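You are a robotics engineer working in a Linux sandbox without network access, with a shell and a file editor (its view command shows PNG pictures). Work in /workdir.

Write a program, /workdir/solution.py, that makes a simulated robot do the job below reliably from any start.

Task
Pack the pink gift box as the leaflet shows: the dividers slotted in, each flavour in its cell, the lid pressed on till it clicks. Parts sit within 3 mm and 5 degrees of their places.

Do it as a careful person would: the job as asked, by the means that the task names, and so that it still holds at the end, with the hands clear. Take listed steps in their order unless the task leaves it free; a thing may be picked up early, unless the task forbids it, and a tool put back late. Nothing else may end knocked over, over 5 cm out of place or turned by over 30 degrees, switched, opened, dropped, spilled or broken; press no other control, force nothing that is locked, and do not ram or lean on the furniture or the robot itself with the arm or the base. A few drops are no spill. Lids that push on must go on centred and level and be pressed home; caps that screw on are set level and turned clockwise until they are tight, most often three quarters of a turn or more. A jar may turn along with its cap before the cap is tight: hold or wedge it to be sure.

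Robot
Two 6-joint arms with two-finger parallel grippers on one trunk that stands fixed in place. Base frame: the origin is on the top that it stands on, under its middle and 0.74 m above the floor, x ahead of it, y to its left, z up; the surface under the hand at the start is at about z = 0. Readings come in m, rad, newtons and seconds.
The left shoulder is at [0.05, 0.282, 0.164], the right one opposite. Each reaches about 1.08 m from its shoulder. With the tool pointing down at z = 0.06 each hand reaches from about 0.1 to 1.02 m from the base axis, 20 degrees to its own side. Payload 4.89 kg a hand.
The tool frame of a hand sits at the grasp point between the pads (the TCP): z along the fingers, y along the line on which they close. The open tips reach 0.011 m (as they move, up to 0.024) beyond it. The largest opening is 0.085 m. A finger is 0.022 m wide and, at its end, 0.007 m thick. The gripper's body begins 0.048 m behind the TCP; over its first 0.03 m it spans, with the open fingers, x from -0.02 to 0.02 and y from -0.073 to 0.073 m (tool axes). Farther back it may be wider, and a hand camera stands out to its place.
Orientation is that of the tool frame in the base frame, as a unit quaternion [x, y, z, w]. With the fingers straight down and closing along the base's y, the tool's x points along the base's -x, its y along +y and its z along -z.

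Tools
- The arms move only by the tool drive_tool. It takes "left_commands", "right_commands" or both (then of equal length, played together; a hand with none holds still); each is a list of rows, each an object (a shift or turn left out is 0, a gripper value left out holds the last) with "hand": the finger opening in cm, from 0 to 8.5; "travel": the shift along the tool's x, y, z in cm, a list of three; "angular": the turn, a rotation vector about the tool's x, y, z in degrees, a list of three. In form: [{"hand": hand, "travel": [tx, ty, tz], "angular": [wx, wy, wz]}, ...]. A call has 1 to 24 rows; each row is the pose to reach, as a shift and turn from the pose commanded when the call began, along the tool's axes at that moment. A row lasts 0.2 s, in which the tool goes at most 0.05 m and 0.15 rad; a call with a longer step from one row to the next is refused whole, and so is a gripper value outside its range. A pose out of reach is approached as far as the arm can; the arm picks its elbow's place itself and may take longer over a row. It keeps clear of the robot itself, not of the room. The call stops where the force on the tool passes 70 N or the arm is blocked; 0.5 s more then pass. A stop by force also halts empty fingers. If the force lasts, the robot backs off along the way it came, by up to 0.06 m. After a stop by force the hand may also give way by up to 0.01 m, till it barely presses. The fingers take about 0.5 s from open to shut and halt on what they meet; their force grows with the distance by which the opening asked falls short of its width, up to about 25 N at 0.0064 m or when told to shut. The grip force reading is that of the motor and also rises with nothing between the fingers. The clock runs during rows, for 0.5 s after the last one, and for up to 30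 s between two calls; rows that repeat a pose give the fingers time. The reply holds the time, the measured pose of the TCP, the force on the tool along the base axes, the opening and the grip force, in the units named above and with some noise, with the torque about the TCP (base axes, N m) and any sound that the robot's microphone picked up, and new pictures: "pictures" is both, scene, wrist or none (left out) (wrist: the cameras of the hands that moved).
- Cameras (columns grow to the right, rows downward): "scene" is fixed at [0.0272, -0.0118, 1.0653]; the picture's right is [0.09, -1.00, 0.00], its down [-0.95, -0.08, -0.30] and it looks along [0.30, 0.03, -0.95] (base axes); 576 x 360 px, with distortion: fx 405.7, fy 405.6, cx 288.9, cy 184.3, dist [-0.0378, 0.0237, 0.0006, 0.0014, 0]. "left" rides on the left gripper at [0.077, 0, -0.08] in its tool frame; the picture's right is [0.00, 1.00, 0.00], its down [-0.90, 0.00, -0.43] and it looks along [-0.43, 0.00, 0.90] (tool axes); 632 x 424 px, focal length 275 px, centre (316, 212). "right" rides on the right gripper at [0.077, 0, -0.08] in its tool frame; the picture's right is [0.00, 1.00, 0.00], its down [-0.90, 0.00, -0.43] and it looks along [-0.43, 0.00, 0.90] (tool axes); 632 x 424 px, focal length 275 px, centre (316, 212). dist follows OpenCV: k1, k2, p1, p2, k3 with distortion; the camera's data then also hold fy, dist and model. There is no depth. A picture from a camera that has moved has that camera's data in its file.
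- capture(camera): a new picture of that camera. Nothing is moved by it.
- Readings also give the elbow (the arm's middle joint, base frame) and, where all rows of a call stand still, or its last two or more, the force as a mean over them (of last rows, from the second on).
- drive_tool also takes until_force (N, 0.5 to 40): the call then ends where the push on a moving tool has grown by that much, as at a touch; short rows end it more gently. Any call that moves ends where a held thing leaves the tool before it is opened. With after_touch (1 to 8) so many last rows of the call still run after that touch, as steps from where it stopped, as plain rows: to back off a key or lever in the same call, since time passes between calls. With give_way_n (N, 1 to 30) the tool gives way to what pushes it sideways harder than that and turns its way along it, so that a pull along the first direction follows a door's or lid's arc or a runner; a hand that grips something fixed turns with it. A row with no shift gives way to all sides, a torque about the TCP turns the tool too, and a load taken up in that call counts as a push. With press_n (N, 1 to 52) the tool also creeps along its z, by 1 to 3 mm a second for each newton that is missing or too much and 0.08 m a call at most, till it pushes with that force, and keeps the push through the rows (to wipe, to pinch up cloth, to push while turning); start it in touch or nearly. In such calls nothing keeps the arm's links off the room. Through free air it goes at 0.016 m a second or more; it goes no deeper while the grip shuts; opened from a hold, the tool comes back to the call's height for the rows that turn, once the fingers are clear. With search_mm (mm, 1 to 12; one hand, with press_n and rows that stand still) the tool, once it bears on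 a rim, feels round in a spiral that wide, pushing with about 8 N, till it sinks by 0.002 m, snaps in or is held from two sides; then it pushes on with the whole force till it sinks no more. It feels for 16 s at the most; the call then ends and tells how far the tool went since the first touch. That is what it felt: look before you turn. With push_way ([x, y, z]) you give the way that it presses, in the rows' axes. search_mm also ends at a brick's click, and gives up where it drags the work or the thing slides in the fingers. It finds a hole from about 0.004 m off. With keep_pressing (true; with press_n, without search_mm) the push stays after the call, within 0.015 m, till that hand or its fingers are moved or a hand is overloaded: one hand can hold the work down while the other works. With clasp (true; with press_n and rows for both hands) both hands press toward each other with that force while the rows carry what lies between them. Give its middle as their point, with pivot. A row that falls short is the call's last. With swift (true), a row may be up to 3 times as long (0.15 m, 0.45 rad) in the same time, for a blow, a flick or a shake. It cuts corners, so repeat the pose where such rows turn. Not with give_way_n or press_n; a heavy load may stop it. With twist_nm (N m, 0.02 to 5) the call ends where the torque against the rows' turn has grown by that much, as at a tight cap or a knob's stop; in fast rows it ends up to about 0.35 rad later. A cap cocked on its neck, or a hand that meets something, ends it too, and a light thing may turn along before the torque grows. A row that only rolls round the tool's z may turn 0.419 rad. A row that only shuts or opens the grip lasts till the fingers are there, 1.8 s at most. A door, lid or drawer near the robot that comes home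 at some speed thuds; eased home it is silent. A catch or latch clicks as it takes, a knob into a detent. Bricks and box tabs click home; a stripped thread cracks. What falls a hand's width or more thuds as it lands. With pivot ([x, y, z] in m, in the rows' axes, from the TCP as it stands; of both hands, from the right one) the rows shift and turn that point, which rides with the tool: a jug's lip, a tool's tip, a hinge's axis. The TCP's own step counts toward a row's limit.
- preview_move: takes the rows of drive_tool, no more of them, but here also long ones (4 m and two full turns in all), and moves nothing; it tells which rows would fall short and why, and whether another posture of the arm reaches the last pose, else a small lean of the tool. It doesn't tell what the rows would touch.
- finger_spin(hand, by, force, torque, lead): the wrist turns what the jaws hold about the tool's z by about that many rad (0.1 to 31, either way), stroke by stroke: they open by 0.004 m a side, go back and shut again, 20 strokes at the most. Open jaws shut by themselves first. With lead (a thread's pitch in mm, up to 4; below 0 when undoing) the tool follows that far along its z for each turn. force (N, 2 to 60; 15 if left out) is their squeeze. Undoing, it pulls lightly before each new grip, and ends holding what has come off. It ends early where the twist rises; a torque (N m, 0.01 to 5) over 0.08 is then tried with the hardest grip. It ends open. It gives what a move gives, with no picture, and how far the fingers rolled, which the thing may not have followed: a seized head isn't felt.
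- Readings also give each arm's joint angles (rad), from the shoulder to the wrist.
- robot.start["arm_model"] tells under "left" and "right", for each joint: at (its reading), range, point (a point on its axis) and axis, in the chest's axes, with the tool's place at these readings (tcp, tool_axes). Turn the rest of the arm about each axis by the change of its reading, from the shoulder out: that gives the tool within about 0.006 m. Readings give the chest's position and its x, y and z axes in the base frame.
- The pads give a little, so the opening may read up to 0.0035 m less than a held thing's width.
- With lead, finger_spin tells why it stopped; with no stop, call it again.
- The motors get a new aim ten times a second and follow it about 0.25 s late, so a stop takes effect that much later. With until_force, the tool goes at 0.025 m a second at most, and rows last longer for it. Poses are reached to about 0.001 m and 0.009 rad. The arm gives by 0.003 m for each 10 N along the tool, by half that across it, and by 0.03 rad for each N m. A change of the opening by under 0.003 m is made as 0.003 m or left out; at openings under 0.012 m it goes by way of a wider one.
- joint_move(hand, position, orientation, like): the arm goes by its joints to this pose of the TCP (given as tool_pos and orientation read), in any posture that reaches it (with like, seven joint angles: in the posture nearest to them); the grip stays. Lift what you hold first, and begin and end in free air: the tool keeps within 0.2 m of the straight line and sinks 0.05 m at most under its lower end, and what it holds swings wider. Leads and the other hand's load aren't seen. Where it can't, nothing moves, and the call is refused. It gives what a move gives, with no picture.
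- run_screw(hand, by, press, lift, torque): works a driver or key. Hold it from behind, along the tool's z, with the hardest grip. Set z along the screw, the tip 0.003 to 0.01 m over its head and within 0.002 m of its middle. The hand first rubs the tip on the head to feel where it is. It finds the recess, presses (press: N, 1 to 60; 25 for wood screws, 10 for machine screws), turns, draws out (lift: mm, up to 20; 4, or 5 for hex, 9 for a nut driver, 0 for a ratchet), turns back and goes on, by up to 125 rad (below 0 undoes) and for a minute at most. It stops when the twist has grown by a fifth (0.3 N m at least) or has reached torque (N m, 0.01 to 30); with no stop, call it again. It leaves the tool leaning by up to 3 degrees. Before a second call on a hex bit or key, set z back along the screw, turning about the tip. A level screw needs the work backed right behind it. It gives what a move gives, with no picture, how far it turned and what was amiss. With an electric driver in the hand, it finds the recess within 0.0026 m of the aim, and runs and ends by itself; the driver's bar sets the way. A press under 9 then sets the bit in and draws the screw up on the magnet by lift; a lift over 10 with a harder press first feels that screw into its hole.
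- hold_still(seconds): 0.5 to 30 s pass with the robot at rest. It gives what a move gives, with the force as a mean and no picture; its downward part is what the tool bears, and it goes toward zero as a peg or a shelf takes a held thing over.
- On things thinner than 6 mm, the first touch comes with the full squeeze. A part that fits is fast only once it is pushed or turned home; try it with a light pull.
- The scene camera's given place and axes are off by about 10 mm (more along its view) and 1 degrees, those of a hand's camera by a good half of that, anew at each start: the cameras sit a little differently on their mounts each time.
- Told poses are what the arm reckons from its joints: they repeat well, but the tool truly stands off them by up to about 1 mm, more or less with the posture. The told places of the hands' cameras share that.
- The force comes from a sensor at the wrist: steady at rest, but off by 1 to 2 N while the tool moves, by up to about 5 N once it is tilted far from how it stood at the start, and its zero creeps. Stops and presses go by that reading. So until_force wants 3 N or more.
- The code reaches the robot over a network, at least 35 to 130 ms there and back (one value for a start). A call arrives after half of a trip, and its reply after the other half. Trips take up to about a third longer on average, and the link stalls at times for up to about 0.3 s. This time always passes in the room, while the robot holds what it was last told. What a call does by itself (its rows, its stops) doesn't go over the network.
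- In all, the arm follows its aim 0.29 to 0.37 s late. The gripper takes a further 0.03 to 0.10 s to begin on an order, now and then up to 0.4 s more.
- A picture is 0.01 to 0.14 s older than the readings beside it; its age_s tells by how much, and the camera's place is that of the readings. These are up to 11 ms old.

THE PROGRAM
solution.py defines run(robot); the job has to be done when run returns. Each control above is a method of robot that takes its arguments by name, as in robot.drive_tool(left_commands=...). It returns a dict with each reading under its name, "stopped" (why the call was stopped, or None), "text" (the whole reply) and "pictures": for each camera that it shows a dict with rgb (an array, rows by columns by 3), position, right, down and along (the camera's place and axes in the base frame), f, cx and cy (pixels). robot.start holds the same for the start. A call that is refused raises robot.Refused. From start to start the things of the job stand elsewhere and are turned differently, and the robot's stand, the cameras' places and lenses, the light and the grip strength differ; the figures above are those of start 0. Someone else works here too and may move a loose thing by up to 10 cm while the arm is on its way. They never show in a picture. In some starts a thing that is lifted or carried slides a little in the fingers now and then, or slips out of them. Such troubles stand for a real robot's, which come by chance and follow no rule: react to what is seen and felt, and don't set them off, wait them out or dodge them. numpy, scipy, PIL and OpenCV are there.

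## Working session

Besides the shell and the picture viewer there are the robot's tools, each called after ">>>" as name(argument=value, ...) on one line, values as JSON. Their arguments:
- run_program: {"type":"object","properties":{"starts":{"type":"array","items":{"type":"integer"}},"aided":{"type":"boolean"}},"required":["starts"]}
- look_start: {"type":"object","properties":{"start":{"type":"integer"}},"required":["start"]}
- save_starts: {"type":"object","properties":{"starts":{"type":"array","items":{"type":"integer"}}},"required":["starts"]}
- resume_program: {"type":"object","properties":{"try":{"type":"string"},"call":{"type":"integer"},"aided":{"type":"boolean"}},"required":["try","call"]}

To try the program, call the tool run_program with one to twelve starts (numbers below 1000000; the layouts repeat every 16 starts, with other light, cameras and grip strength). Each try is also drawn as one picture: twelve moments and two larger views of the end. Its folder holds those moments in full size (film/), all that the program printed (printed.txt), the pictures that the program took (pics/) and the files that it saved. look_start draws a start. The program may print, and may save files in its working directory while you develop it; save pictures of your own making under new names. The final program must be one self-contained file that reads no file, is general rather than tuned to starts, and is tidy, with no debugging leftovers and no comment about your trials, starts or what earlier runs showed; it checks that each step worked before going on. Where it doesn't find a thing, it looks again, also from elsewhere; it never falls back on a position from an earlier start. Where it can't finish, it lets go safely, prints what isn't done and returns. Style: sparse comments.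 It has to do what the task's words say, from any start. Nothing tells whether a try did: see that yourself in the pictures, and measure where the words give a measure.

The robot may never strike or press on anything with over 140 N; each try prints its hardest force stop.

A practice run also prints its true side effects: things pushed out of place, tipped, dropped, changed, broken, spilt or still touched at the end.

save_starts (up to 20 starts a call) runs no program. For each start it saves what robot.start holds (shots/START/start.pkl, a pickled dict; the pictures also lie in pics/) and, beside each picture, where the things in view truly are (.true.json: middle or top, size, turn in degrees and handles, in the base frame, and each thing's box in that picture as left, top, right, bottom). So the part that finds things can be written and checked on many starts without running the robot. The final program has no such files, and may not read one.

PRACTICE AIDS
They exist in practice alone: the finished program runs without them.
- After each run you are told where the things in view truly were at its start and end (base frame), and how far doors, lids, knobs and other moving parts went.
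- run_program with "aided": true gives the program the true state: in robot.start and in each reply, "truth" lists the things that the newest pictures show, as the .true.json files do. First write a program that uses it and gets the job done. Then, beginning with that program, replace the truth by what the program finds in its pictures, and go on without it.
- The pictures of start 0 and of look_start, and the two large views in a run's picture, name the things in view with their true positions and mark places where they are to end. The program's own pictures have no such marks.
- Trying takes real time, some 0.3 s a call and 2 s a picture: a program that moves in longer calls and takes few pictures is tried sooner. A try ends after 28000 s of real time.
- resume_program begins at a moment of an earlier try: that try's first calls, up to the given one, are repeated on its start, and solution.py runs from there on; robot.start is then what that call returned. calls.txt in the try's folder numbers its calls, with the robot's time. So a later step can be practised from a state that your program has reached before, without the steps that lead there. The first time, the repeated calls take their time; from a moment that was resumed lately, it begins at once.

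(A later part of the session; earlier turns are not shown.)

```bash
cd /workdir && cat src/c_see.py
```

```text
# ---------------------------------------------------------------- seeing

TABLE_TINT = np.array([1.0, 0.96, 0.87], np.float32)
HUES = {"pink": (353, 17, 0.2), "pale pink": (357, 19, 0.06), "teal": (158, 33, 0.11), "pandan": (95, 27, 0.22),
        "vanilla": (56, 11, 0.3), "biscuit": (35, 9, 0.38), "chocolate": (12, 16, 0.14)}
EDGE_TINTS = {"pink": (1, -1.04, 0), "pale pink": (2.5, -2.6, 0), "teal": (-1.4, 1, 0.5)}


def told_camera(shot):
    return pose(shot["position"], Rotation.from_matrix(np.c_[shot["right"], shot["down"], shot["along"]]).as_matrix())


def ramp(value, low, high):
    return np.clip((value - low) / (high - low), 0, 1)


def sample(image, pixels):
    pixels = np.asarray(pixels, np.float32)
    grid = pixels.reshape(len(pixels), -1, 2)
    values = cv2.remap(image, grid, None, cv2.INTER_LINEAR, borderMode=cv2.BORDER_CONSTANT)
    return values.reshape(pixels.shape[:-1] + image.shape[2:])


def gripper_corners(opening):
    half, reach = opening / 2, finger_reach(opening)
    solids = [corners((-0.038, -0.04, -0.1), (0.038, 0.04, -0.066))]
    for side in ([1, 1, 1], [1, -1, 1]):
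        pad = corners((-0.011, half, reach - 0.04), (0.011, half + 0.011, reach - 0.001))
        link = corners((-0.014, half - 0.001, reach - 0.06), (0.014, half + 0.023, reach - 0.034))
        root = corners((-0.02, 0.008, -0.09), (0.02, 0.045 + 0.35 * half, -0.07))
        solids += [np.vstack([pad, link]) * side, np.vstack([link, root]) * side]
    return solids


class Picture:
    """One picture of a hand camera, with its colours taken relative to the table's."""

    def __init__(self, arm, shot, opening):
        self.arm, self.told, self.opening = arm, told_camera(shot), opening
        self.focal, self.middle = shot["f"], np.array([shot["cx"], shot["cy"]]) - 0.5
        rgb = cv2.GaussianBlur(shot["rgb"].astype(np.float32), (0, 0), 0.7)
        few = rgb[::4, ::4].reshape(-1, 3)
        pale = few[(few.min(1) > 0.62 * few.max(1)) & (few.max(1) > 0.5 * np.percentile(few.max(1), 90))]
        self.rgb = rgb / np.median(pale if len(pale) > 200 else few, 0) * TABLE_TINT
        self.maps = {}

    @property
    def camera(self):
        return self.told @ self.arm.lens

    @property
    def tool(self):
        return self.told @ inverse(self.arm.mount)

    def project(self, points, camera=None):
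        local = apply(inverse(self.camera if camera is None else camera), points)
        return self.middle + self.focal * local[..., :2] / np.maximum(local[..., 2:], 1e-3)

    def rays(self, pixels):
        flat = (pixels - self.middle) / self.focal
        return np.concatenate([flat, np.ones_like(flat[..., :1])], -1) @ self.camera[:3, :3].T

    def colour(self, name):
        """How much each pixel looks like the named stuff, from 0 to 1."""
        if name not in self.maps:
            hue, strength, light = cv2.split(cv2.cvtColor(self.rgb, cv2.COLOR_RGB2HSV))
            if name == "white":
                likeness = ramp(strength, 0.3, 0.2) * ramp(light, 0.3, 0.45)
            else:
                middle, spread, least = HUES[name]
                off = np.abs((hue - middle + 180) % 360 - 180)
                likeness = ramp(off, spread + 3, spread - 3) * ramp(strength, least - 0.06, least + 0.06) * ramp(light, 0.08, 0.14)
                if name == "chocolate":
                    likeness *= ramp(light, 0.9, 0.7) * ramp(strength, 0.8, 0.66)
            self.maps[name] = likeness.astype(np.float32)
        return self.maps[name]

    def brightness(self):
        """High where a pixel is lighter and less yellow than the table."""
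        return 3 * np.clip(self.rgb[..., 2], 0.75, 1.15) + 3 * np.clip(self.rgb[..., 2] - self.rgb[..., 0], -0.15, 0)

    def open_view(self, covers=()):
        """1 where neither the gripper nor one of the covers (corner points) is in the way."""
        mask = np.ones(self.rgb.shape[:2], np.uint8)
        for points in [apply(self.tool, solid) for solid in gripper_corners(self.opening)] + list(covers):
            outline = cv2.convexHull(np.clip(self.project(points), -5000, 5000).round().astype(np.int32))
            cv2.fillConvexPoly(mask, outline, 0)
        margin = 5 if self.arm.calibrated else 41
        return cv2.erode(mask, np.ones((margin, margin), np.uint8)).astype(np.float32)

    def shows(self, point):
        return sample(self.open_view(), self.project(point[None]))[0] > 0.99

    def edges(self, shape, frame, mask):
        """Points on the shape's visible edges, their outward normals in the picture, and what lies inside."""
        points = apply(frame, shape.points)
        pixels = self.project(points)
        along = self.project(points + 0.001 * shape.tangents @ frame[:3, :3].T) - pixels
        normals = unit(along) @ [[0, 1], [-1, 0]]
        eye = apply(inverse(frame), self.camera[:3, 3])
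        (a, a_face, a_far), (b, b_face, b_far) = (
            shape.cast(eye, self.rays(pixels + side * normals) @ frame[:3, :3]) for side in (-0.6, 0.6))
        depth = apply(inverse(self.camera), points)[:, 2]
        a_top, b_top = (face == np.abs(frame[2, :3]).argmax() for face in (a_face, b_face))
        swap = (shape.rank[b] > shape.rank[a]) | ((shape.rank[b] == shape.rank[a]) & b_top & ~a_top)
        normals[swap] *= -1
        inner, on_top = np.where(swap, b, a), np.where(swap, b_top, a_top)
        differ = (shape.stuff[a] != shape.stuff[b]) | (shape.creased & (a_top != b_top))
        seen = np.maximum(a_far, b_far) > depth - 0.002
        keep = differ & seen & (sample(mask, pixels) > 0.99) & (norm(along) > 0.25 * self.focal * 0.001 / np.abs(depth))
        return shape.points[keep], pixels[keep], normals[keep], shape.stuff[inner[keep]], on_top[keep]

    def faces(self, shape, frame, mask):
        """Pixels that the shape should fill, with the stuff at each."""
        outline = self.project(apply(frame, shape.corners))
        low, high = np.maximum(outline.min(0), 0), np.minimum(outline.max(0), mask.shape[::-1])
        pixels = low + np.random.default_rng(0).random((700, 2)) * np.maximum(high - low, 0)
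        eye, rays = apply(inverse(frame), self.camera[:3, 3]), self.rays(pixels) @ frame[:3, :3]
        hit, _, far = shape.cast(eye, rays)
        keep = (hit >= 0) & (eye[2] + np.minimum(far, 9) * rays[:, 2] > shape.hidden) & (sample(mask, pixels) > 0.99)
        return pixels[keep], shape.stuff[hit[keep]]

    def snap_to_edges(self, shape, frame, mask, reach):
        """For each visible edge point: where the picture shows it along its normal, and how clearly."""
        points, pixels, normals, stuff, on_top = self.edges(shape, frame, mask)
        if not len(points):
            return points, pixels, normals, np.zeros(0)
        offsets = np.arange(-reach - 2.5, reach + 2.6, 0.5)
        lines = pixels[:, None] + offsets[:, None] * normals[:, None]
        sideways = (normals @ [[0, 1], [-1, 0]])[:, None]
        profile = np.mean([sample(self.rgb, lines + step * sideways) for step in (-2, -1, 0, 1, 2)], 0)
        change = profile[:, 6:-4] - profile[:, 4:-6]
        slope = norm(change)
        fits = sample(mask, lines)[:, 10:] * sample(mask, lines)[:, :-10]
        for name in set(stuff):
            mine = stuff == name
            if name in EDGE_TINTS:
                slope[mine] = np.maximum(-change[mine] @ EDGE_TINTS[name], 0)
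            like = sample(self.colour(name), lines[mine])
            inside, outside = np.maximum(like[:, :-10], like[:, 2:-8]), np.minimum(like[:, 10:], like[:, 8:-2])
            top, darker = on_top[mine, None], change[mine][..., 2 if name == "white" else 0] < 0
            by_colour = ramp(inside - outside, 0, 0.6)
            if name == "white":
                fits[mine] *= inside * np.where(top & ~darker, 0.25, 1)
            elif name == "biscuit":
                fits[mine] *= np.maximum(by_colour, 0.8 * inside * (top & darker))
            else:
                fits[mine] *= by_colour
        merit = fits * slope / (slope + np.where(stuff == "white", 0.02, 0.06)[:, None])
        at = np.argmax(merit * (1 - 0.3 * (offsets[5:-5] / reach) ** 2), 1)
        rows = np.arange(len(at))
        clear = merit[rows, at]
        for _ in range(3):
            at = np.clip(at, 1, slope.shape[1] - 2)
            at = at - 1 + np.argmax([slope[rows, at - 1], slope[rows, at], slope[rows, at + 1]], 0)
        clear *= (at > 0) & (at < slope.shape[1] - 1)
        at = np.clip(at, 1, slope.shape[1] - 2)
        before, peak, after = (slope[rows, at + step] for step in (-1, 0, 1))
        fine = np.clip(0.5 * (after - before) / np.maximum(2 * peak - before - after, 1e-6), -1, 1)
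        return points, pixels + (offsets[5:-5][at] + 0.5 * fine)[:, None] * normals, normals, clear


def nudge(change):
    return pose(change[:3], Rotation.from_rotvec(change[3:6]).as_matrix())


def no_covers(picture):
    return ()


def fit(shape, frame, pictures, slack, reaches=(8, 5, 3, 2), covers=no_covers, calibrate=False):
    """Moves the frame till the shape's edges lie on those in the pictures.

    slack holds the expected error along and about the frame's axes; covers gives what hides the shape in a
    picture. With calibrate the camera's mount is solved too. Returns the frame and the share of visible edge
    points that were found where they belong.
    """
    spread = np.r_[slack, np.array([0.006, 0.006, 0.012, 0.01, 0.01, 0.01]) * calibrate]
    free = np.flatnonzero(spread)
    change, start, arm = np.zeros(12), frame, pictures[0].arm
    lens = arm.lens
    masks = [picture.open_view(covers(picture)) for picture in pictures]
    for reach in reaches:
        found = [picture.snap_to_edges(shape, frame, mask, reach) for picture, mask in zip(pictures, masks)]
        clear = np.concatenate([edge[3] for edge in found])
        if len(clear) < min(12, len(free)):
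            return start, 0.0

        def misses(trial):
            moved, bent = start @ nudge(trial), lens @ nudge(trial[6:])
            return np.concatenate([
                np.sum((picture.project(apply(moved, points), picture.told @ bent if calibrate else None)
                        - pixels) * normals, 1) for picture, (points, pixels, normals, _) in zip(pictures, found)])

        miss = misses(change)
        slopes = np.stack([(misses(change + 1e-5 * np.eye(12)[i]) - miss) / 1e-5 for i in free], 1)
        step = np.zeros(len(free))
        for scale in (reach, reach / 2, reach / 3, reach / 4, reach / 4):
            weights = clear ** 2 / (1 + ((miss + slopes @ step) / scale) ** 2) ** 2
            step = -np.linalg.solve(slopes.T * weights @ slopes + np.diag(spread[free] ** -2.0),
                                    slopes.T @ (weights * miss) + change[free] / spread[free] ** 2)
        change[free] += step
        frame = start @ nudge(change)
        if calibrate:
            arm.lens = lens @ nudge(change[6:])
    fit.last = (found, miss + slopes @ step, clear, slopes, weights)  #DBG
    return frame, float(np.mean(ramp(clear, 0.15, 0.45) * ramp(np.abs(miss + slopes @ step), 1.6, 0.8)))
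```

```bash
cd /workdir && cat src/c_find.py
```

```text
# ---------------------------------------------------------------- finding

CELL = 0.002


def plan_view(pictures, evidence, height, middle, radius):
    """The pictures' mean evidence on a level square; rows run along y and columns along x."""
    steps = np.arange(-round(radius / CELL), round(radius / CELL) + 1) * CELL
    points = np.stack(np.broadcast_arrays(middle[0] + steps, middle[1] + steps[:, None], height), -1)
    total, count = np.zeros((2, len(steps), len(steps)), np.float32)
    for picture in pictures:
        pixels = picture.project(points)
        seen = sample(picture.open_view(), pixels) > 0.99
        total += seen * sample(evidence(picture), pixels)
        count += seen
    return np.where(count > 0, total / np.maximum(count, 1), np.nan)


def evidence_for(stuff):
    return Picture.brightness if stuff == "white" else lambda picture: picture.colour(stuff)


def bar_score(view, length, width):
    """How well a solid bar along the columns stands out at each cell; the view holds evidence and where it is known."""
    third, across = round(length / 3 / CELL), round((width / 2 + 0.005) / CELL)
    core, strip = (cv2.blur(view, (third | 1, rows | 1)) for rows in (round(0.7 * width / CELL), 3))
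    known = (core[..., 1] > 0.5) & (strip[..., 1] > 0.5)
    core, strip = (mean[..., 0] / np.maximum(mean[..., 1], 0.01) for mean in (core, strip))
    ridge = known * (core - np.maximum(np.roll(strip, across, 0), np.roll(strip, -across, 0)))
    parts = np.array([np.roll(ridge, third * k, 1) for k in range(-2, 3)])
    return (parts[1:4].min(0) + parts[1:4].mean(0) - np.maximum(parts[::4].max(0), 0)) / 2


def rim_score(view, length, width):
    steps = np.abs(np.arange(-50, 51) * CELL)
    beyond = np.maximum(steps - length / 2, steps[:, None] - width / 2)
    rim, around = np.abs(beyond + 0.007) < 0.004, np.abs(beyond - 0.011) < 0.004
    return cv2.filter2D(view[..., 0], -1, (rim / rim.sum() - around / around.sum()).astype(np.float32))


def bars(plan, middle, length, width, most, scoring=bar_score):
    """The places (x, y, yaw) where the plan view best shows an oblong of this size."""
    view, centre = np.dstack([np.nan_to_num(plan), np.isfinite(plan)]).astype(np.float32), (len(plan) - 1) / 2
    peaks = []
    for yaw in np.linspace(0, np.pi, 36, endpoint=False):
        warp = cv2.getRotationMatrix2D((centre, centre), np.degrees(yaw), 1)
        score = scoring(cv2.warpAffine(view, warp, plan.shape), length, width)
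        for row, column in np.argwhere((score > 0.05) & (score == cv2.dilate(score, np.ones((9, 15))))):
            place = middle[:2] + spin(Z, yaw)[:2, :2] @ [column - centre, row - centre] * CELL
            peaks.append((score[row, column], *place, yaw))
    best = []
    for peak in sorted(peaks, reverse=True):
        if len(best) < most and all(np.hypot(peak[1] - other[1], peak[2] - other[2]) > max(0.025, length / 4) for other in best):
            best.append(peak)
    bars.last = best  #DBG
    return [peak[1:] for peak in best]


def is_lying(frame):
    return bool(abs(frame[2, 1]) > 0.6)


def likeness(shape, frame, pictures, covers=no_covers):
    """How well the colours inside the shape's outline agree with it; a lying cracker hides its filling."""
    shares = {}
    for picture in pictures:
        pixels, stuff = picture.faces(shape, frame, picture.open_view(covers(picture)))
        for name in set(stuff) - set(FLAVOURS * is_lying(frame)):
            shares.setdefault(name, []).extend(sample(picture.colour(name), pixels[stuff == name]).ravel())
    return min((np.mean(values) for values in shares.values()), default=0.0)


def match(shape, frame, pictures, slack, covers=no_covers):
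    """How sure it is, from 0 to 1, that the shape is near the frame, and its fitted frame."""
    frame, quality = fit(shape, frame, pictures, slack, covers=covers)
    match.last = quality, likeness(shape, frame, pictures, covers)  #DBG
    return quality * ramp(likeness(shape, frame, pictures, covers), 0.15, 0.6), frame


def best_match(shape, starts, pictures, slack, covers=no_covers):
    """The best match from several starts, with a leaning to the first."""
    found = [match(shape, start, pictures, slack, covers) for start in starts]
    return max(found, key=lambda item: item[0] - np.dot(gap(item[1], starts[0]), (6, 0.1)))


def is_askew(frame):
    return np.abs(frame[2, :3]).max() < 0.985 or frame[2, 3] > 0.03


def match_loose(kind, frame, pictures, along=(0,), askew=False):
    """Matches a part that rests somewhere, from starts shifted along it."""
    shape, slack = SHAPES[kind], (0.01, 0.01, 0.004, 0.01, 0.05, 0.1)
    if askew:
        slack = 0.01, 0.01, 0.01, 0.15, 0.15, 0.15
    elif kind == "lid":
        slack = 0.01, 0.01, 0, 0, 0, 0.1
    elif is_lying(frame):
        slack = 0.01, 0.002, 0.01, 0.02, 0.1, 0.02
    elif kind in FLAVOURS:
        shape, slack = shape.above(0.02), (0.01, 0.01, 0.003, 0.01, 0.01, 0.1)
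    sure, frame = best_match(shape, [frame @ shift(step) for step in along], pictures, slack)
    return sure, shift(z=max(0, -apply(frame, shape.corners)[:, 2].min()) * (kind != "lid")) @ frame


def middle_of(kind, frame):
    return apply(frame, SHAPES[kind].middle)


def overlap(kind, a, b):
    """Whether two frames would put parts of this kind into each other."""
    spine = apply(inverse(a) @ b, np.linspace(-0.5, 0.5, 9)[:, None] * X * BULK[kind] + SHAPES[kind].middle)
    return (np.abs(spine - SHAPES[kind].middle) < np.add(BULK[kind], 0.016) / 2).all(1).any()


def find(kind, pictures, middle, radius, lying=False):
    """The likeliest frames of parts of this kind, as (sureness, frame), the best first."""
    shape = SHAPES[kind]
    length, thick = shape.size[:2]
    if lying:
        stuff, width, height = shape.stuff[0], shape.top, thick
        rests = [turn(Z, flip) @ shift(0, width / 2, thick / 2) @ turn(X, np.pi / 2) for flip in (0, np.pi)]
    else:
        foot = 0.008 if kind in FLAVOURS else 0
        stuff, width, height = shape.stuff[-2], 0.012 if foot else thick, shape.top + foot
        rests = [shift(z=foot)]
    places = bars(plan_view(pictures, evidence_for(stuff), height, middle, radius), middle, length, width, 8)
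    found = [match_loose(kind, upright((x, y, 0), yaw) @ rest, pictures) for x, y, yaw in places for rest in rests]
    return distinct(kind, found)


def distinct(kind, found):
    best = []
    for sure, frame in sorted(found, key=lambda item: -item[0]):
        if not any(overlap(kind, frame, other) for _, other in best):
            best.append((sure, frame))
    return best


def find_leaflet(pictures):
    """The frame of the leaflet's foot (x along it, z up its face) and its width, from its print seen twice."""
    finder, marks = cv2.SIFT_create(1200), []
    for picture in pictures:
        grey = np.clip(picture.rgb.mean(2) * 190, 0, 255).astype(np.uint8)
        spots, traits = finder.detectAndCompute(grey, picture.open_view().astype(np.uint8))
        if len(spots) > 1:
            marks.append((picture.camera[:3, 3], unit(picture.rays(np.array([spot.pt for spot in spots]))), traits))
    points = [np.zeros((0, 3))]
    for (eye_a, rays_a, traits_a), (eye_b, rays_b, traits_b) in itertools.combinations(marks, 2):
        pairs = np.array([(first.queryIdx, first.trainIdx) for first, second in cv2.BFMatcher().knnMatch(traits_a, traits_b, 2)
                          if first.distance < 0.8 * second.distance], int).reshape(-1, 2)
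        a, b = rays_a[pairs[:, 0]], rays_b[pairs[:, 1]]
        across = np.cross(a, b)
        on_a, on_b = (eye + ray * (np.sum(np.cross(eye_b - eye_a, other) * across, 1) / (norm(across) ** 2 + 1e-9))[:, None]
                      for eye, ray, other in ((eye_a, a, b), (eye_b, b, a)))
        points.append(on_a[(norm(on_a - on_b) < 0.003) & (norm(across) > 0.12) & (on_a[:, 2] > 0.02) & (on_a[:, 2] < 0.28)])
    points = np.vstack(points)
    best = np.zeros((0, 3)), None
    for three in points[np.random.default_rng(0).integers(len(points), size=(1500, 3))] if len(points) else ():
        normal = unit(np.cross(three[1] - three[0], three[2] - three[0]))
        on = points[np.abs((points - three[0]) @ normal) < 0.004]
        if 0.2 < abs(normal[2]) < 0.8 and np.sum(on[:, 2] > 0.075) > np.sum(best[0][:, 2] > 0.075):
            best = on, normal * np.sign(normal[2])
    on, normal = best
    find_leaflet.last = len(on), np.sum(on[:, 2] > 0.075), len(points)  #DBG
    if np.sum(on[:, 2] > 0.075) < 8:
        return None
    along = unit(np.cross(Z, normal))
    up = np.cross(normal, along)
    ends = np.percentile(on[on[:, 2] > 0.075] @ along, [1, 99])
    foot = on.mean(0) - up * on[:, 2].mean() / up[2] + along * (ends.mean() - on.mean(0) @ along)
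    return pose(foot, np.c_[along, -normal, up]), ends[1] - ends[0]
```

```bash
cd /workdir && cat src/d_arm.py
```

```text
# ---------------------------------------------------------------- arms

UPPER_ARM, FOREARM, WRIST, HAND = 0.425, 0.392, 0.1, 0.242
SHOULDER_OFFSET, WRIST_OFFSET = 0.138, 0.134
NO_LOAD = np.zeros((0, 4))


def block(frame, half, radius=0.0):
    return inverse(frame), np.asarray(half, float), radius


def capsule(a, b, radius):
    a, b = np.asarray(a, float), np.asarray(b, float)
    along = unit(b - a)
    across = unit(np.cross(along, [0.3, 0.5, 0.8]))
    return block(pose((a + b) / 2, np.c_[along, across, np.cross(along, across)]), (norm(b - a) / 2, 0, 0), radius)


def distance(points, obstacle):
    into, half, radius = obstacle
    over = np.abs(apply(into, points)) - half
    return norm(np.maximum(over, 0)) + np.minimum(over.max(-1), 0) - radius


MAST = [capsule((0, 0, -0.02), (0, 0, 0.03), 0.046),
        block(shift(-0.02, 0, 0.1), (0.075, 0.022, 0.012), 0.004),
        capsule((0, 0, 0.08), (-0.25, 0, 0.8), 0.022)]


def hand_spheres(opening):
    """Fingers, linkage, palm and camera as spheres (x, y, z, radius) in the tool frame."""
    half, reach = opening / 2, finger_reach(opening)
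    balls = [(0, 0, -0.085, 0.04), (0, 0, -0.13, 0.043), (0, 0, -0.17, 0.043),
             (0.055, 0, -0.105, 0.018), (0.082, 0.008, -0.09, 0.02), (0.082, -0.008, -0.09, 0.02)]
    for side in (-1, 1):
        balls += [(x, side * (half + 0.0038), reach - z, 0.004) for x in (-0.0075, 0, 0.0075) for z in (0.004, 0.012)]
        balls += [(x, side * (half + 0.007), reach - 0.028, 0.008) for x in (-0.005, 0.005)]
        balls += [(0, side * (half + 0.012), reach - 0.052, 0.016), (0, side * (0.042 + 0.3 * half), -0.075, 0.02)]
    return np.array(balls)


def finger_reach(opening):
    """How far the finger tips stand out beyond the grasp point."""
    return 0.0243 - 0.0133 * (max(opening - 0.01, 0) / 0.075) ** 2.2


class Arm:
    def __init__(self, robot, side):
        self.robot, self.side = robot, side
        self.sign = 1 if side == "left" else -1
        model = robot.start["arm_model"][side]
        self.base = np.array(model["point"][0]) + robot.start["chest position"]
        self.limits = np.abs(np.array(model["range"])[[0, 3, 6], 1]) - 0.05
        self.lens, self.calibrated = np.eye(4), False
        self.load, self.heard = NO_LOAD, ""
        self.bias = np.zeros(3), np.eye(3)
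        self.read(robot.start)
        self.mount = inverse(self.tool) @ told_camera(robot.start["pictures"][side])
        self.aim, self.grip = self.tool.copy(), min(self.opening, 0.085)

    def read(self, reply):
        self.reply = reply
        self.told = pose(reply[self.side + "_tool_pos"], Rotation.from_quat(reply[self.side + "_orientation"]).as_matrix())
        self.tool = pose(self.told[:3, 3] + self.bias[0], self.bias[1] @ self.told[:3, :3])
        self.opening = reply[self.side + "_opening"]
        self.force = np.array(reply.get(self.side + "_mean force", reply[self.side + "_force"]))

    def call(self, control, path, **options):
        try:
            return control(**{self.side + "_commands": self.rows(path)}, **options)
        except self.robot.Refused as refusal:
            raise Trouble(f"the robot refused a move: {refusal}") from None

    def look(self):
        """Takes a picture and ties the pose readings to the camera's."""
        picture = Picture(self, self.robot.capture(camera=self.side)["pictures"][self.side], self.opening)
        self.tool, self.aim = picture.tool, picture.tool
        self.bias = self.tool[:3, 3] - self.told[:3, 3], self.tool[:3, :3] @ self.told[:3, :3].T
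        return picture

    def wrist_axes(self, position, along):
        offset = position - HAND * along - self.base
        radius = np.maximum(np.hypot(offset[:, 0], offset[:, 1]), WRIST_OFFSET)
        heading = np.arctan2(offset[:, 1], offset[:, 0]) + self.sign * np.arcsin(WRIST_OFFSET / radius)
        ahead = np.stack([np.cos(heading), np.sin(heading), 0 * heading], 1)
        inward = self.sign * np.cross(ahead, Z)
        return heading, ahead, inward, self.sign * unit(np.cross(inward, along))

    def posture(self, tools):
        """Links as (end, end, radius), the last joint's angle, and whether the joints allow each pose."""
        position, along = tools[:, :3, 3], tools[:, :3, 2]
        heading, ahead, inward, knuckle = self.wrist_axes(position, along)
        hub = position - HAND * along
        wrist = hub - WRIST * knuckle
        forward, rise = np.sum((wrist - self.base) * ahead, 1), wrist[:, 2] - self.base[2]
        cosine = (forward ** 2 + rise ** 2 - UPPER_ARM ** 2 - FOREARM ** 2) / (2 * UPPER_ARM * FOREARM)
        bend = np.arccos(np.clip(cosine, -1, 1))
        lean = np.arctan2(forward, rise) - np.arctan2(FOREARM * np.sin(bend), UPPER_ARM + FOREARM * np.cos(bend))
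        elbow = self.base + UPPER_ARM * (np.sin(lean)[:, None] * ahead + np.cos(lean)[:, None] * Z)
        roll = np.arctan2(np.sum(tools[:, :3, 1] * knuckle, 1), -np.sum(tools[:, :3, 0] * knuckle, 1))
        allowed = ((np.abs(np.stack([heading, bend, roll], 1)) < self.limits).all(1) & (bend > 0.2)
                   & (np.abs(np.sum(along * inward, 1)) < 0.93) & (norm((hub - self.base)[:, :2]) > WRIST_OFFSET + 0.02))
        base = self.base + 0 * hub
        links = [(base - 0.16 * Z, base + 0.02 * Z, 0.064),
                 (base + 0.04 * inward, base + 0.16 * inward, 0.062),
                 (base + SHOULDER_OFFSET * inward, elbow + SHOULDER_OFFSET * inward, 0.052),
                 (elbow + 0.02 * inward, elbow + 0.15 * inward, 0.057),
                 (elbow, wrist - WRIST_OFFSET * inward, 0.04),
                 (wrist - 0.145 * inward, wrist, 0.042),
                 (wrist - 0.01 * knuckle, hub + 0.01 * knuckle, 0.042),
                 (hub - 0.02 * along, hub + 0.09 * along, 0.042)]
        return links, roll, allowed

    def rolled(self, position, along, roll):
        """Tool poses with a given angle of the last joint."""
        knuckle = self.wrist_axes(position, along)[3]
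        across = -knuckle * np.cos(roll)[:, None] - np.cross(along, knuckle) * np.sin(roll)[:, None]
        tools = np.tile(np.eye(4), (len(position), 1, 1))
        tools[:, :3] = np.stack([across, np.cross(along, across), along, position], 2)
        return tools

    def as_obstacles(self, tool=None):
        tool = self.aim if tool is None else tool
        links = [capsule(a[0], b[0], radius) for a, b, radius in self.posture(tool[None])[0]]
        return links + [block(tool @ shift(*ball[:3]), (0, 0, 0), ball[3]) for ball in hand_spheres(self.grip)]

    def clearance(self, tools, obstacles, opening=None, load=None):
        """Least distance to the obstacles and to the arm's own links for each pose; -1 where it is out of reach."""
        tools = np.asarray(tools)
        links, _, allowed = self.posture(tools)
        balls = np.vstack([hand_spheres(self.grip if opening is None else opening), self.load if load is None else load])
        hand = np.einsum("nij,kj->nki", tools[:, :3, :3], balls[:, :3]) + tools[:, None, :3, 3]
        shares = np.linspace(0, 1, 8)[None, :, None]
        chain = [a[:, None] + shares * (b - a)[:, None] for a, b, _ in links[1:]]
        points = np.concatenate(chain + [hand], 1)
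        radii = np.r_[np.repeat([link[2] for link in links[1:]], 8), balls[:, 3]]
        least = np.where(allowed, 1.0, -1.0)
        for obstacle in obstacles:
            least = np.minimum(least, (distance(points, obstacle) - radii).min(1))
        for (a, b, radius), first in zip(links[:3] + links[4:5], (40, 40, 40, 56)):
            along, offset = (b - a)[:, None], points[:, first:] - a[:, None]
            share = np.clip(np.sum(offset * along, 2) / np.sum(along * along, 2), 0, 1)
            least = np.minimum(least, (norm(offset - share[..., None] * along) - radius - radii[first:]).min(1))
        return least

    def sweep(self, a, b):
        """Poses from a to b, along a line or an arc about the arm's base, that keep the last joint in range."""
        ends = np.array([a, b])
        rolls = self.posture(ends)[1]
        share = np.linspace(0, 1, 3 + int(max(gap(a, b)[0] / 0.02, abs(rolls[1] - rolls[0]) / 0.1, gap(a, b)[1] / 0.1)))
        mix = np.c_[1 - share, share]
        position = mix @ ends[:, :3, 3]
        offset = ends[:, :3, 3] - self.base
        bearing = np.arctan2(offset[:, 1], offset[:, 0])
        if abs(bearing[1] - bearing[0]) > 1.0:
            around = np.c_[np.cos(mix @ bearing), np.sin(mix @ bearing)]
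            position[:, :2] = self.base[:2] + (mix @ norm(offset[:, :2]))[:, None] * around
        return self.rolled(position, unit(mix @ ends[:, :3, 2]), mix @ rolls)

    def routes(self, goal, obstacles):
        """Clear paths to the goal, the plainest first."""
        start = self.aim
        ends = np.array([start, goal])
        start_room, goal_room = self.clearance(ends, obstacles)
        if goal_room < 0:
            return
        rolls = self.posture(ends)[1]

        def stop(position, share):
            along = unit((1 - share) * start[:3, 2] + share * goal[:3, 2])
            return self.rolled(np.array([position]), along[None], np.array([rolls @ [1 - share, share]]))[0]

        def raised(tool, height):
            return shift(z=max(0, height - tool[2, 3])) @ tool

        def options():
            yield []
            top = max(start[2, 3], goal[2, 3])
            for height in (top, top + 0.04, top + 0.1, top + 0.18):
                up, over = raised(start, height), raised(goal, height)
                yield [up, over]
                yield [up, stop([0.3, (start[1, 3] + goal[1, 3]) / 2, height], 0.5), over]
                yield [up, stop([0.3, start[1, 3], height], 0), stop([0.3, goal[1, 3], height], 1), over]
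            chance = np.random.default_rng(0)
            for _ in range(150):
                yield [stop(end[:3, 3] + chance.uniform([-0.15, -0.15, 0], [0.2, 0.15, 0.2]), share)
                       for end, share in ((start, chance.uniform(0, 0.4)), (goal, chance.uniform(0.6, 1)))]

        for stops in options():
            stops = [start, *stops, goal]
            path = np.concatenate([self.sweep(a, b) for a, b in zip(stops, stops[1:])])
            wanted = np.minimum(0.018, np.minimum(start_room + 0.2 * norm(path[:, :3, 3] - start[:3, 3]),
                                                  goal_room + 0.2 * norm(path[:, :3, 3] - goal[:3, 3]))) - 0.002
            if (self.clearance(path, obstacles) > wanted).all():
                yield path

    def rows(self, path):
        rows, last = [], np.zeros(3)
        for step in inverse(self.aim) @ np.asarray(path):
            short = rotvec(step)
            last = min(short, short - 2 * np.pi * unit(short), key=lambda vector: norm(vector - last))
            rows.append({"hand": 100 * self.grip, "travel": (100 * step[:3, 3]).tolist(), "angular": np.degrees(last).tolist()})
        return rows

    def reaches(self, path):
        """Asks the robot whether it would follow these poses."""
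        reply = self.call(self.robot.preview_move, path)
        if any("fall short" in key for key in reply): print("PREVIEW", reply["text"][:220])  #DBG
        return not any("fall short" in key for key in reply)

    def follow(self, path, pace=1.0, rest=0, **options):
        """Drives through the poses; returns False if the arm stopped or fell short."""
        path = [self.aim, *path]
        costs = [max(far / 0.045, angle / 0.135) / pace for far, angle in map(gap, path, path[1:])]
        marks = np.r_[0, np.cumsum(costs) + 1e-9 * np.arange(1, len(path))]
        places = np.interp(np.linspace(0, marks[-1], 1 + max(1, int(np.ceil(marks[-1]))))[1:], marks, np.arange(len(path)))
        steps = [blend(path[int(at)], path[min(int(at) + 1, len(path) - 1)], at % 1) for at in places]
        steps += steps[-1:] * rest
        while steps:
            now, steps = steps[:21], steps[21:]
            self.read(self.call(self.robot.drive_tool, now, **options))
            self.heard += str(self.reply.get("heard", ""))
            short = self.reply["stopped"] or any("out of reach" in key for key in self.reply)
            self.aim = self.tool.copy() if short else now[-1]
            if short and "as much as was asked" not in str(short): print("STOP", self.reply["stopped"], [v for k, v in self.reply.items() if "out of reach" in k])  #DBG
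            if len(self.load) and ("left the tool" in str(short) or self.opening < self.grip + 0.0015):
                self.load = NO_LOAD
                raise Trouble("it slipped out of the fingers")
            if short:
                return False
        return True

    def move(self, path, pace=1.0, rest=0):
        if not self.follow(path, pace, rest):
            raise Trouble("the hand was stopped on its way")

        if opening != self.grip:
            self.grip = opening
            self.follow([self.aim], rest=1)

    def parked(self, heading):
        """A pose up and out of the other arm's way."""
        bearing = self.sign * (heading - 0.25)
        position = self.base + [0.55 * np.cos(bearing), 0.55 * np.sin(bearing), 0.26]
        return self.rolled(position[None], -Z[None], np.zeros(1))[0]

    def is_parked(self, heading):
        return bool(gap(self.aim, self.parked(heading))[0] < 0.02)
```

```bash
cd /workdir && sed -n 1,360p src/e_job.py
```

```text
# ---------------------------------------------------------------- grips

# How deep the fingers take a part from above, and how far from its middle they may.
TOP_GRIPS = {"teal": (0.023, (0, 0.036)), "white": (0.023, (0.021, 0.04)), "lid": (0.019, (0,)),
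             **dict.fromkeys(FLAVOURS, (0.016, (0,)))}
Grip = collections.namedtuple("Grip", "cost tool width")


def top_grips(kind):
    """Ways to hold a part by its faces, fit for setting it in; the tool is given in the part's frame."""
    depth, offsets = TOP_GRIPS[kind]
    width = SHAPES[kind].size[1]
    for offset, lean in itertools.product(offsets, (0, 0.2, -0.2, 0.4, -0.4)):
        tips = pointing_down((-offset, 0, SHAPES[kind].top - depth + 0.011 * abs(lean)), 0, lean)
        yield Grip(0.03 * abs(lean) + 0.02 * (offset != offsets[0]), tips @ shift(z=-finger_reach(width)), width)


def edge_grips(kind):
    """Ways to hold a part that lies on a face."""
    _, thick, width = BULK[kind]
    offsets = () if kind == "lid" else (0,) if kind in FLAVOURS else (0.039, -0.039, 0.01, -0.01, 0)
    for offset, flip, lean in itertools.product(offsets, (0, np.pi), (0, 0.2, -0.2)):
        tips = shift(offset, max(0.0022 - thick / 2, -0.007) + 0.011 * abs(lean), width / 2) @ turn(X, -np.pi / 2)
        tool = tips @ pointing_down((0, 0, 0), flip, lean) @ shift(z=-finger_reach(width))
        yield Grip(0.1 + 0.05 * abs(lean) + 0.01 * (abs(offset) < 0.02), tool, width)


def squeeze(kind, width):
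    """The opening to ask for; a cracker gets about half the full force."""
    return width - 0.0042 if kind in FLAVOURS else 0.0


def let_go(kind, width):
    return width + (0.0065 if kind in FLAVOURS else 0.013)


def is_from_top(hold):
    return abs(hold[2, 1]) < 0.5


def centred(kind, hold):
    """The hold as the closing fingers leave it: square and midway between them."""
    middle, across = SHAPES[kind].middle, hold[:3, np.abs(hold[1, :3]).argmax()]
    square = Rotation.align_vectors([Y * np.sign(across[1])], [across])[0].as_matrix()
    return pose(apply(hold, middle) * (1, 0, 1), square @ hold[:3, :3]) @ shift(*-middle)


def solids(kind, frame):
    length, width, height = BULK[kind]
    if kind == "box":
        return ([block(frame @ shift(side * 0.0768, 0, 0.023), (0.0053, 0.0615, 0.023)) for side in (-1, 1)]
                + [block(frame @ shift(0, side * 0.056, 0.023), (0.082, 0.0055, 0.023)) for side in (-1, 1)])
    body = [block(frame @ shift(z=height / 2), (length / 2, width / 2, height / 2))]
    return body + [block(frame @ shift(z=0.051), (0.03, 0.006, 0.012))] * (kind == "lid")


def load_spheres(kind, hold):
    radius = min(BULK[kind][1] / 2, 0.02)
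    spans = [np.linspace(radius, size - radius, int(np.ceil(size / 0.022))) for size in BULK[kind]]
    points = apply(hold, np.array(list(itertools.product(*spans))) - np.multiply(BULK[kind], (0.5, 0.5, 0)))
    return np.c_[points, np.full(len(points), radius)]


# ---------------------------------------------------------------- the job

TABLE = block(shift(0.3, 0, -0.5), (2, 2, 0.5))
CLUTTER = block(shift(0.3, 0, -0.5), (2, 2, 0.572))
WORK_MIDDLE, WORK_RADIUS = np.array([0.3, 0.0]), 0.58
NEAR_PARK, FAR_PARK = 0.9, 2.65
HOVER, CARRY = 0.08, 0.095
ON_TABLE = 0.02, 0.02, 0, 0, 0, 0.1
# Small shifts (x, y, yaw) to try when a part stands on the edge of its slot.
FEELERS = np.multiply(sorted(itertools.product((0, 1, -1, 2, -2), (0, 1, -1, 2, -2), (0, 1, -1)),
                             key=lambda step: np.square(step) @ (1.1, 1, 2.5))[1:21], (0.0012, 0.0007, 0.007))


def camera_at(arm, position, yaw, lean=0.3):
    tool = pointing_down((0, 0, 0), yaw, lean)
    return shift(*(position - apply(tool, arm.mount[:3, 3]))) @ tool


def backed(tool, length=HOVER):
    return tool @ shift(z=-length)


class Job:
    def __init__(self, robot):
        self.arms = [Arm(robot, "right"), Arm(robot, "left")]
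        self.leaflet = [block(shift(0.7, 0, 0.14), (0.26, 0.6, 0.14))]
        self.box = None
        self.loose = {kind: [] for kind in TOP_GRIPS}
        self.packed = {}
        self.kind, self.held = STEPS[0][0], None
        self.missed, self.barred = [], []
        self.overview, self.bare = [], None
        self.surveys = self.searches = 0

    # ---- moving

    def other(self, arm):
        return self.arms[arm is self.arms[0]]

    def things(self):
        known = [(kind, frame) for kind, found in self.loose.items() for sure, frame in found if sure > 0.5]
        known += [(kind, self.box @ place) for kind, place in self.packed.values()] + [("box", self.box)]
        return [solid for kind, frame in known for solid in solids(kind, frame)]

    def try_go(self, arm, goal):
        other = self.other(arm)
        obstacles = MAST + self.leaflet + [CLUTTER] + other.as_obstacles()
        if len(other.load):
            obstacles += solids(self.held[0], other.aim @ self.held[1])
        for path in itertools.islice(arm.routes(goal, obstacles), 6):
            if arm.reaches(path[np.linspace(0, len(path) - 1, min(24, len(path))).astype(int)]):
                arm.move(path, rest=1)
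                return True
        return False

    def go(self, arm, goal):
        if not self.try_go(arm, goal):
            raise Trouble("there was no clear way for the arm")

    def work_with(self, arm, heading=NEAR_PARK):
        """Parks the other arm."""
        other, self.arm = self.other(arm), arm
        if not other.is_parked(heading) and not self.try_go(other, other.parked(heading)):
            self.go(arm, arm.parked(NEAR_PARK))
            self.go(other, other.parked(heading))

    def rise(self, arm):
        """Lifts the hand and its load over the things on the table."""
        spheres = np.vstack([hand_spheres(arm.grip), arm.load])
        lack = CARRY - (apply(arm.aim, spheres[:, :3])[:, 2] - spheres[:, 3]).min()
        if lack > 0.005:
            start = arm.aim
            first = backed(start, min(lack, 0.025))
            arm.move([first], pace=0.25)
            arm.move([shift(z=lack + start[2, 3] - first[2, 3]) @ first], rest=1)

    def room_at(self, arm, tool, opening, obstacles):
        """The empty hand's clearance on its way in to a pose; the fingers may come near the things themselves."""
        if arm.clearance([tool], self.things() + [TABLE], opening, NO_LOAD)[0] < 0:
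            return -1.0
        return min(0.025, arm.clearance([tool, backed(tool)], MAST + self.leaflet + obstacles, opening, NO_LOAD).min())

    # ---- looking

    def views(self, arm, tools):
        return [arm.look() for tool in tools if self.try_go(arm, tool)]

    def side_view(self, arm):
        """A picture from a little to one side, for depth."""
        start = arm.aim
        for step in ((0, 0.05), (0, -0.05), (0.05, 0), (-0.05, 0)):
            if self.try_go(arm, start @ shift(*step)):
                return [arm.look()]
        return []

    def views_around(self, point):
        tools = []
        for yaw, side in ((-1.2, -1), (0, 0), (1.2, 1)):
            position = max(point[0] - 0.04, 0.22), point[1] - 0.06 * side, 0.36 if point[0] < 0.35 else 0.44
            tools.append(camera_at(self.arm, position, yaw, 0.0 if self.held else 0.3))
        return self.views(self.arm, tools)

    def survey(self, arm):
        """Pictures of the whole table, from other places each time."""
        spots = [(0.4, 0.3, 0), (0.32, 0.17, -2.2), (0.3, -0.08, -1.57), (0.36, -0.05, 0)]
        jitter = np.random.default_rng(self.surveys).uniform(-1, 1, (len(spots), 3)) * (0.05, 0.08, 0.6) * (self.surveys > 1)
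        self.surveys += 1
        return self.views(arm, [camera_at(arm, (x, arm.sign * y, 0.44), arm.sign * yaw) for x, y, yaw in spots + jitter])

    def guess_box(self, arm, survey):
        """The likeliest place of the box for a camera whose mount is not yet known; it sets the arm's lens to suit."""
        shape, guesses = SHAPES["box"], [(0.0, None, np.eye(4))]
        plan = plan_view(survey, evidence_for("pink"), 0.04, WORK_MIDDLE, WORK_RADIUS)
        starts = [upright((x, y, 0), yaw) for x, y, yaw in bars(plan, WORK_MIDDLE, *shape.size[:2], 5)]
        for start in starts + [self.box] * (self.box is not None):
            arm.lens = np.eye(4)
            box, quality = fit(shape, start, survey, ON_TABLE, (20, 12, 8, 4, 3), calibrate=True)
            if quality > 0.75 and sum(picture.shows(box[:3, 3] + corner) for picture in survey for corner in shape.corners) > 8:
                guesses.append((quality, box, arm.lens))
        _, box, arm.lens = max(guesses, key=lambda guess: guess[0])
        return box

    def calibrate(self, arm):
        """Finds the box and the leaflet, and from several views of the box how the arm's camera really sits."""
        shape = SHAPES["box"]
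        arm.lens, arm.calibrated = np.eye(4), False
        survey = self.survey(arm)
        box = self.guess_box(arm, survey)
        if box is None:
            raise Trouble("the box was not found")
        leaflet = find_leaflet(self.overview + survey)
        print("leaflet", leaflet and (leaflet[0][:3, 3], leaflet[1]), find_leaflet.last)  #DBG
        if leaflet:
            foot, width = leaflet
            self.leaflet = [block(foot @ shift(0, 0.05, 0.155), (max(0.43 - width / 2, 0.22), 0.055, 0.16))]
        close = []
        turns = [pointing_down((*box[:2, 3], height), yaw_of(box) + quarter * np.pi / 2)
                 for quarter, height in enumerate((0.13, 0.17, 0.13, 0.17))]
        for tool in sorted(turns, key=lambda tool: arm.posture(tool[None])[1][0]):
            aside = unit(np.r_[WORK_MIDDLE - box[:2, 3], 0])
            if any(self.try_go(arm, shift(*(aside + Z) * step) @ tool) for step in (0, 0.03, 0.06)):
                close.append(arm.look())
        box = fit(shape, box, survey + close, ON_TABLE, (16, 8, 4), calibrate=True)[0]
        arm.calibrated = True
        box = fit(shape, box, survey + close, ON_TABLE, (4, 3, 2), calibrate=True)[0]
        qualities = [fit(shape, box, [picture], [1e-6] * 6, (3,))[1] for picture in close]
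        print("calibrated", arm.side, arm.lens[:3, 3] * 1000, np.degrees(rotvec(arm.lens)), np.array(qualities))  #DBG
        if len(close) < 2 or min(qualities) < 0.55 or np.mean(qualities) < 0.8:
            arm.calibrated = False
            raise Trouble("the views of the box do not agree")
        self.box = self.facing(box)
        self.overview += survey

    def facing(self, frame):
        """Keeps the same end of the box in front, for it looks alike both ways round."""
        last = -Y if self.box is None else self.box[:3, 0]
        return frame if frame[:3, 0] @ last > 0 else frame @ turn(Z, np.pi)

    def take_stock(self):
        for arm in self.arms:
            arm.follow([shift(z=max(0, 0.4 - arm.aim[2, 3])) @ arm.aim])
        for attempt, arm in itertools.product(range(5), self.arms[::-1]):
            try:
                if not arm.calibrated:
                    self.work_with(arm, FAR_PARK if attempt % 2 else NEAR_PARK)
                    self.calibrate(arm)
            except Trouble as trouble:
                print(f"{arm.side} camera: {trouble}")
        if not all(arm.calibrated for arm in self.arms):
            raise Trouble("the box was not found")
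        self.note(self.overview)
        bare = plan_view(self.overview, lambda picture: picture.colour("white"), 0.0, WORK_MIDDLE, WORK_RADIUS) > 0.4
        self.bare = (ndimage.distance_transform_edt(bare) - ndimage.distance_transform_edt(~bare)).astype(np.float32) * CELL

    def bare_room(self, points):
        """How far the bare table reaches around the points; below zero where it is taken."""
        return sample(self.bare, (points[:, :2] - WORK_MIDDLE + WORK_RADIUS) / CELL).min()

    def wanted(self, kind):
        return sum(name == kind and step not in self.packed for step, (name, _) in enumerate(STEPS))

    def note(self, pictures, middle=WORK_MIDDLE, radius=WORK_RADIUS):
        """Replaces what is known of the loose parts that the pictures cover within the radius."""
        for kind in filter(self.wanted, self.loose):
            found = find(kind, pictures, middle, radius)
            if kind in ("teal", "white") or kind == self.kind != "lid":
                found += find(kind, pictures, middle, radius, lying=True)
            unseen = [(sure, frame) for sure, frame in self.loose[kind] if norm(frame[:2, 3] - middle[:2]) > radius
                      or sum(picture.shows(middle_of(kind, frame)) for picture in pictures) < 2]
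            self.keep(kind, found + unseen)

    def keep(self, kind, found):
        """Lists the likeliest of these as the loose parts of this kind, with one that is in the box's way first."""
        found = distinct(kind, [(sure, frame) for sure, frame in found if sure > 0.25 and self.may_be_loose(kind, frame)])
        found = [(sure if rank < self.wanted(kind) else min(sure, 0.5), frame) for rank, (sure, frame) in enumerate(found)]
        self.loose[kind] = sorted(found, key=lambda item: not (item[0] > 0.5 and self.is_over_box(kind, item[1])))
        print("noted", kind, [(round(sure, 2), frame[:3, 3].round(3).tolist(), "lying" * is_lying(frame)) for sure, frame in self.loose[kind]])  #DBG

    def is_over_box(self, kind, frame):
        return (np.abs(apply(inverse(self.box), middle_of(kind, frame))[:2]) < (0.1, 0.08)).all()

    def may_be_loose(self, kind, frame):
        if frame[0, 3] < -0.04 or any(distance(middle_of(kind, frame), obstacle) < 0.012 for obstacle in self.leaflet + MAST):
            return False
        if kind == "lid" and self.is_over_box(kind, frame) and frame[2, 3] < 0.025:
            return False
        return not any(name == kind and overlap(kind, frame, self.box @ place) and frame[2, 3] < 0.015
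                       for name, place in self.packed.values())

    def covers(self, picture, box):
        """The corners of what hides the box."""
        parts = [(kind, box @ place) for kind, place in self.packed.values() if kind in FLAVOURS]
        if self.held:
            parts.append((self.held[0], picture.tool @ self.held[1]))
        return [apply(frame, SHAPES[kind].corners) for kind, frame in parts]

    def match_box(self, box, pictures, veiled=False):
        frame, quality = fit(SHAPES["box under lid" if veiled else "box"], box, pictures, (0.01, 0.01, 0, 0, 0, 0.1),
                             covers=lambda picture: self.covers(picture, box))
        return quality, frame

    def see_box(self, pictures, veiled=False, least=0.75):
        """Updates the box's place; False if it is not where it was."""
        sure, box = self.match_box(self.box, pictures, veiled)
        print("box", round(sure, 2), (box - self.box)[:2, 3] * 1000, np.degrees(yaw_of(inverse(self.box) @ box)).round(2))  #DBG
        if sure > least:
            self.box = box
        return sure > least

    def seek_box(self):
        for attempt in range(4):
            pictures = self.survey(self.arm) if attempt else self.views_around(self.box[:3, 3])
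            plan = plan_view(pictures, evidence_for("pink"), 0.04, WORK_MIDDLE, WORK_RADIUS)
            starts = [upright((x, y, 0), yaw) for x, y, yaw in bars(plan, WORK_MIDDLE, *BULK["box"][:2], 5, rim_score)]
            found = [self.match_box(self.facing(start), pictures) for start in starts if self.may_be_loose("box", start)]
            sure, box = max(found, key=lambda item: item[0], default=(0, None))
            print("sought box", sure, box is not None and box[:2, 3])  #DBG
            if sure > 0.6:
                self.box = box
                return
        raise Trouble("the box was not found")

    def look_over(self, point):
        """Looks round a point, and brings the box and the loose parts there up to date."""
        self.arm.set_grip(0.085)
        pictures = self.views_around(point)
        if norm(point[:2] - self.box[:2, 3]) < 0.1 and not self.see_box(pictures, least=0.5):
            self.seek_box()
        self.note(pictures, point[:2], 0.2)

    # ---- picking

    def is_barred(self, arm, heading, tool):
        """Whether the robot has turned down a pose like this one."""
        return any(which is arm and heading <= parked and np.all(np.less(gap(tool, other), (0.012, 0.1)))
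                   for which, parked, other in self.barred)

    def ways_in(self, arm, heading, kind, hold, place):
        """The turns of the place that the arm can set the part into, as (clearance, place)."""
        parked = self.other(arm).as_obstacles(self.other(arm).parked(heading))[:8]
        opening, ways = let_go(kind, SHAPES[kind].size[1]), []
        for turned in (place, place @ turn(Z, np.pi)):
            tool = self.box @ turned @ inverse(hold)
            if not self.is_barred(arm, heading, tool):
                ways.append((self.room_at(arm, tool, opening, parked), turned))
        return [way for way in ways if way[0] > 0]

    def plans(self, kind, frame, place):
        """Ways to pick the part, as (arm, the other's heading, the part's frame, grip, opening), the best first."""
        plans = []
        for arm, heading in itertools.product(self.arms, (NEAR_PARK, FAR_PARK)):
            other = self.other(arm)
            parked = other.as_obstacles(other.parked(heading))[:8]
            change = 0.004 * (arm is not self.arm) + 0.002 * (not other.is_parked(heading))
            for same, grip in itertools.product(symmetries(kind), [*top_grips(kind), *edge_grips(kind)]):
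                tool, hold = frame @ same @ grip.tool, inverse(grip.tool)
                if tool[2, 2] > -0.65:
                    continue
                ways = self.ways_in(arm, heading, kind, hold, place) if is_from_top(hold) else [(0.025, place)]
                at_box = max((room for room, _ in ways), default=-0.05)
                for spare in (0.022, 0.008):
                    opening = grip.width + spare
                    room = self.room_at(arm, tool, opening, parked)
                    risk = 0.05 * sum(norm(tool[:3, 3] - point) < 0.015 and opening > wide - 0.001 for point, wide in self.missed)
                    tips = apply(tool, corners((-0.011, -opening / 2 - 0.007, 0.022), (0.011, opening / 2 + 0.007, 0.022)))
                    if tips[:, 2].min() < 0.01 and not is_from_top(hold):
                        risk += 5 * np.clip(0.005 - self.bare_room(tips), 0, 0.02)
                    if room > 0:
                        cost = grip.cost + change + risk + 0.03 * tool[2, 2] - min(room, at_box) - 0.5 * spare
                        plans.append((cost, arm, heading, frame @ same, grip, opening))
        return [plan[1:] for plan in sorted(plans, key=lambda plan: plan[0])]

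    def approach(self, kind, frame, place):
        """Brings a hand over the part; returns the part's frame as that hand takes it, and the grip."""
        plans = (plan for plan in self.plans(kind, frame, place) if not self.is_barred(*plan[:2], plan[2] @ plan[3].tool))
        for arm, heading, frame, grip, opening in itertools.islice(plans, 24):
```

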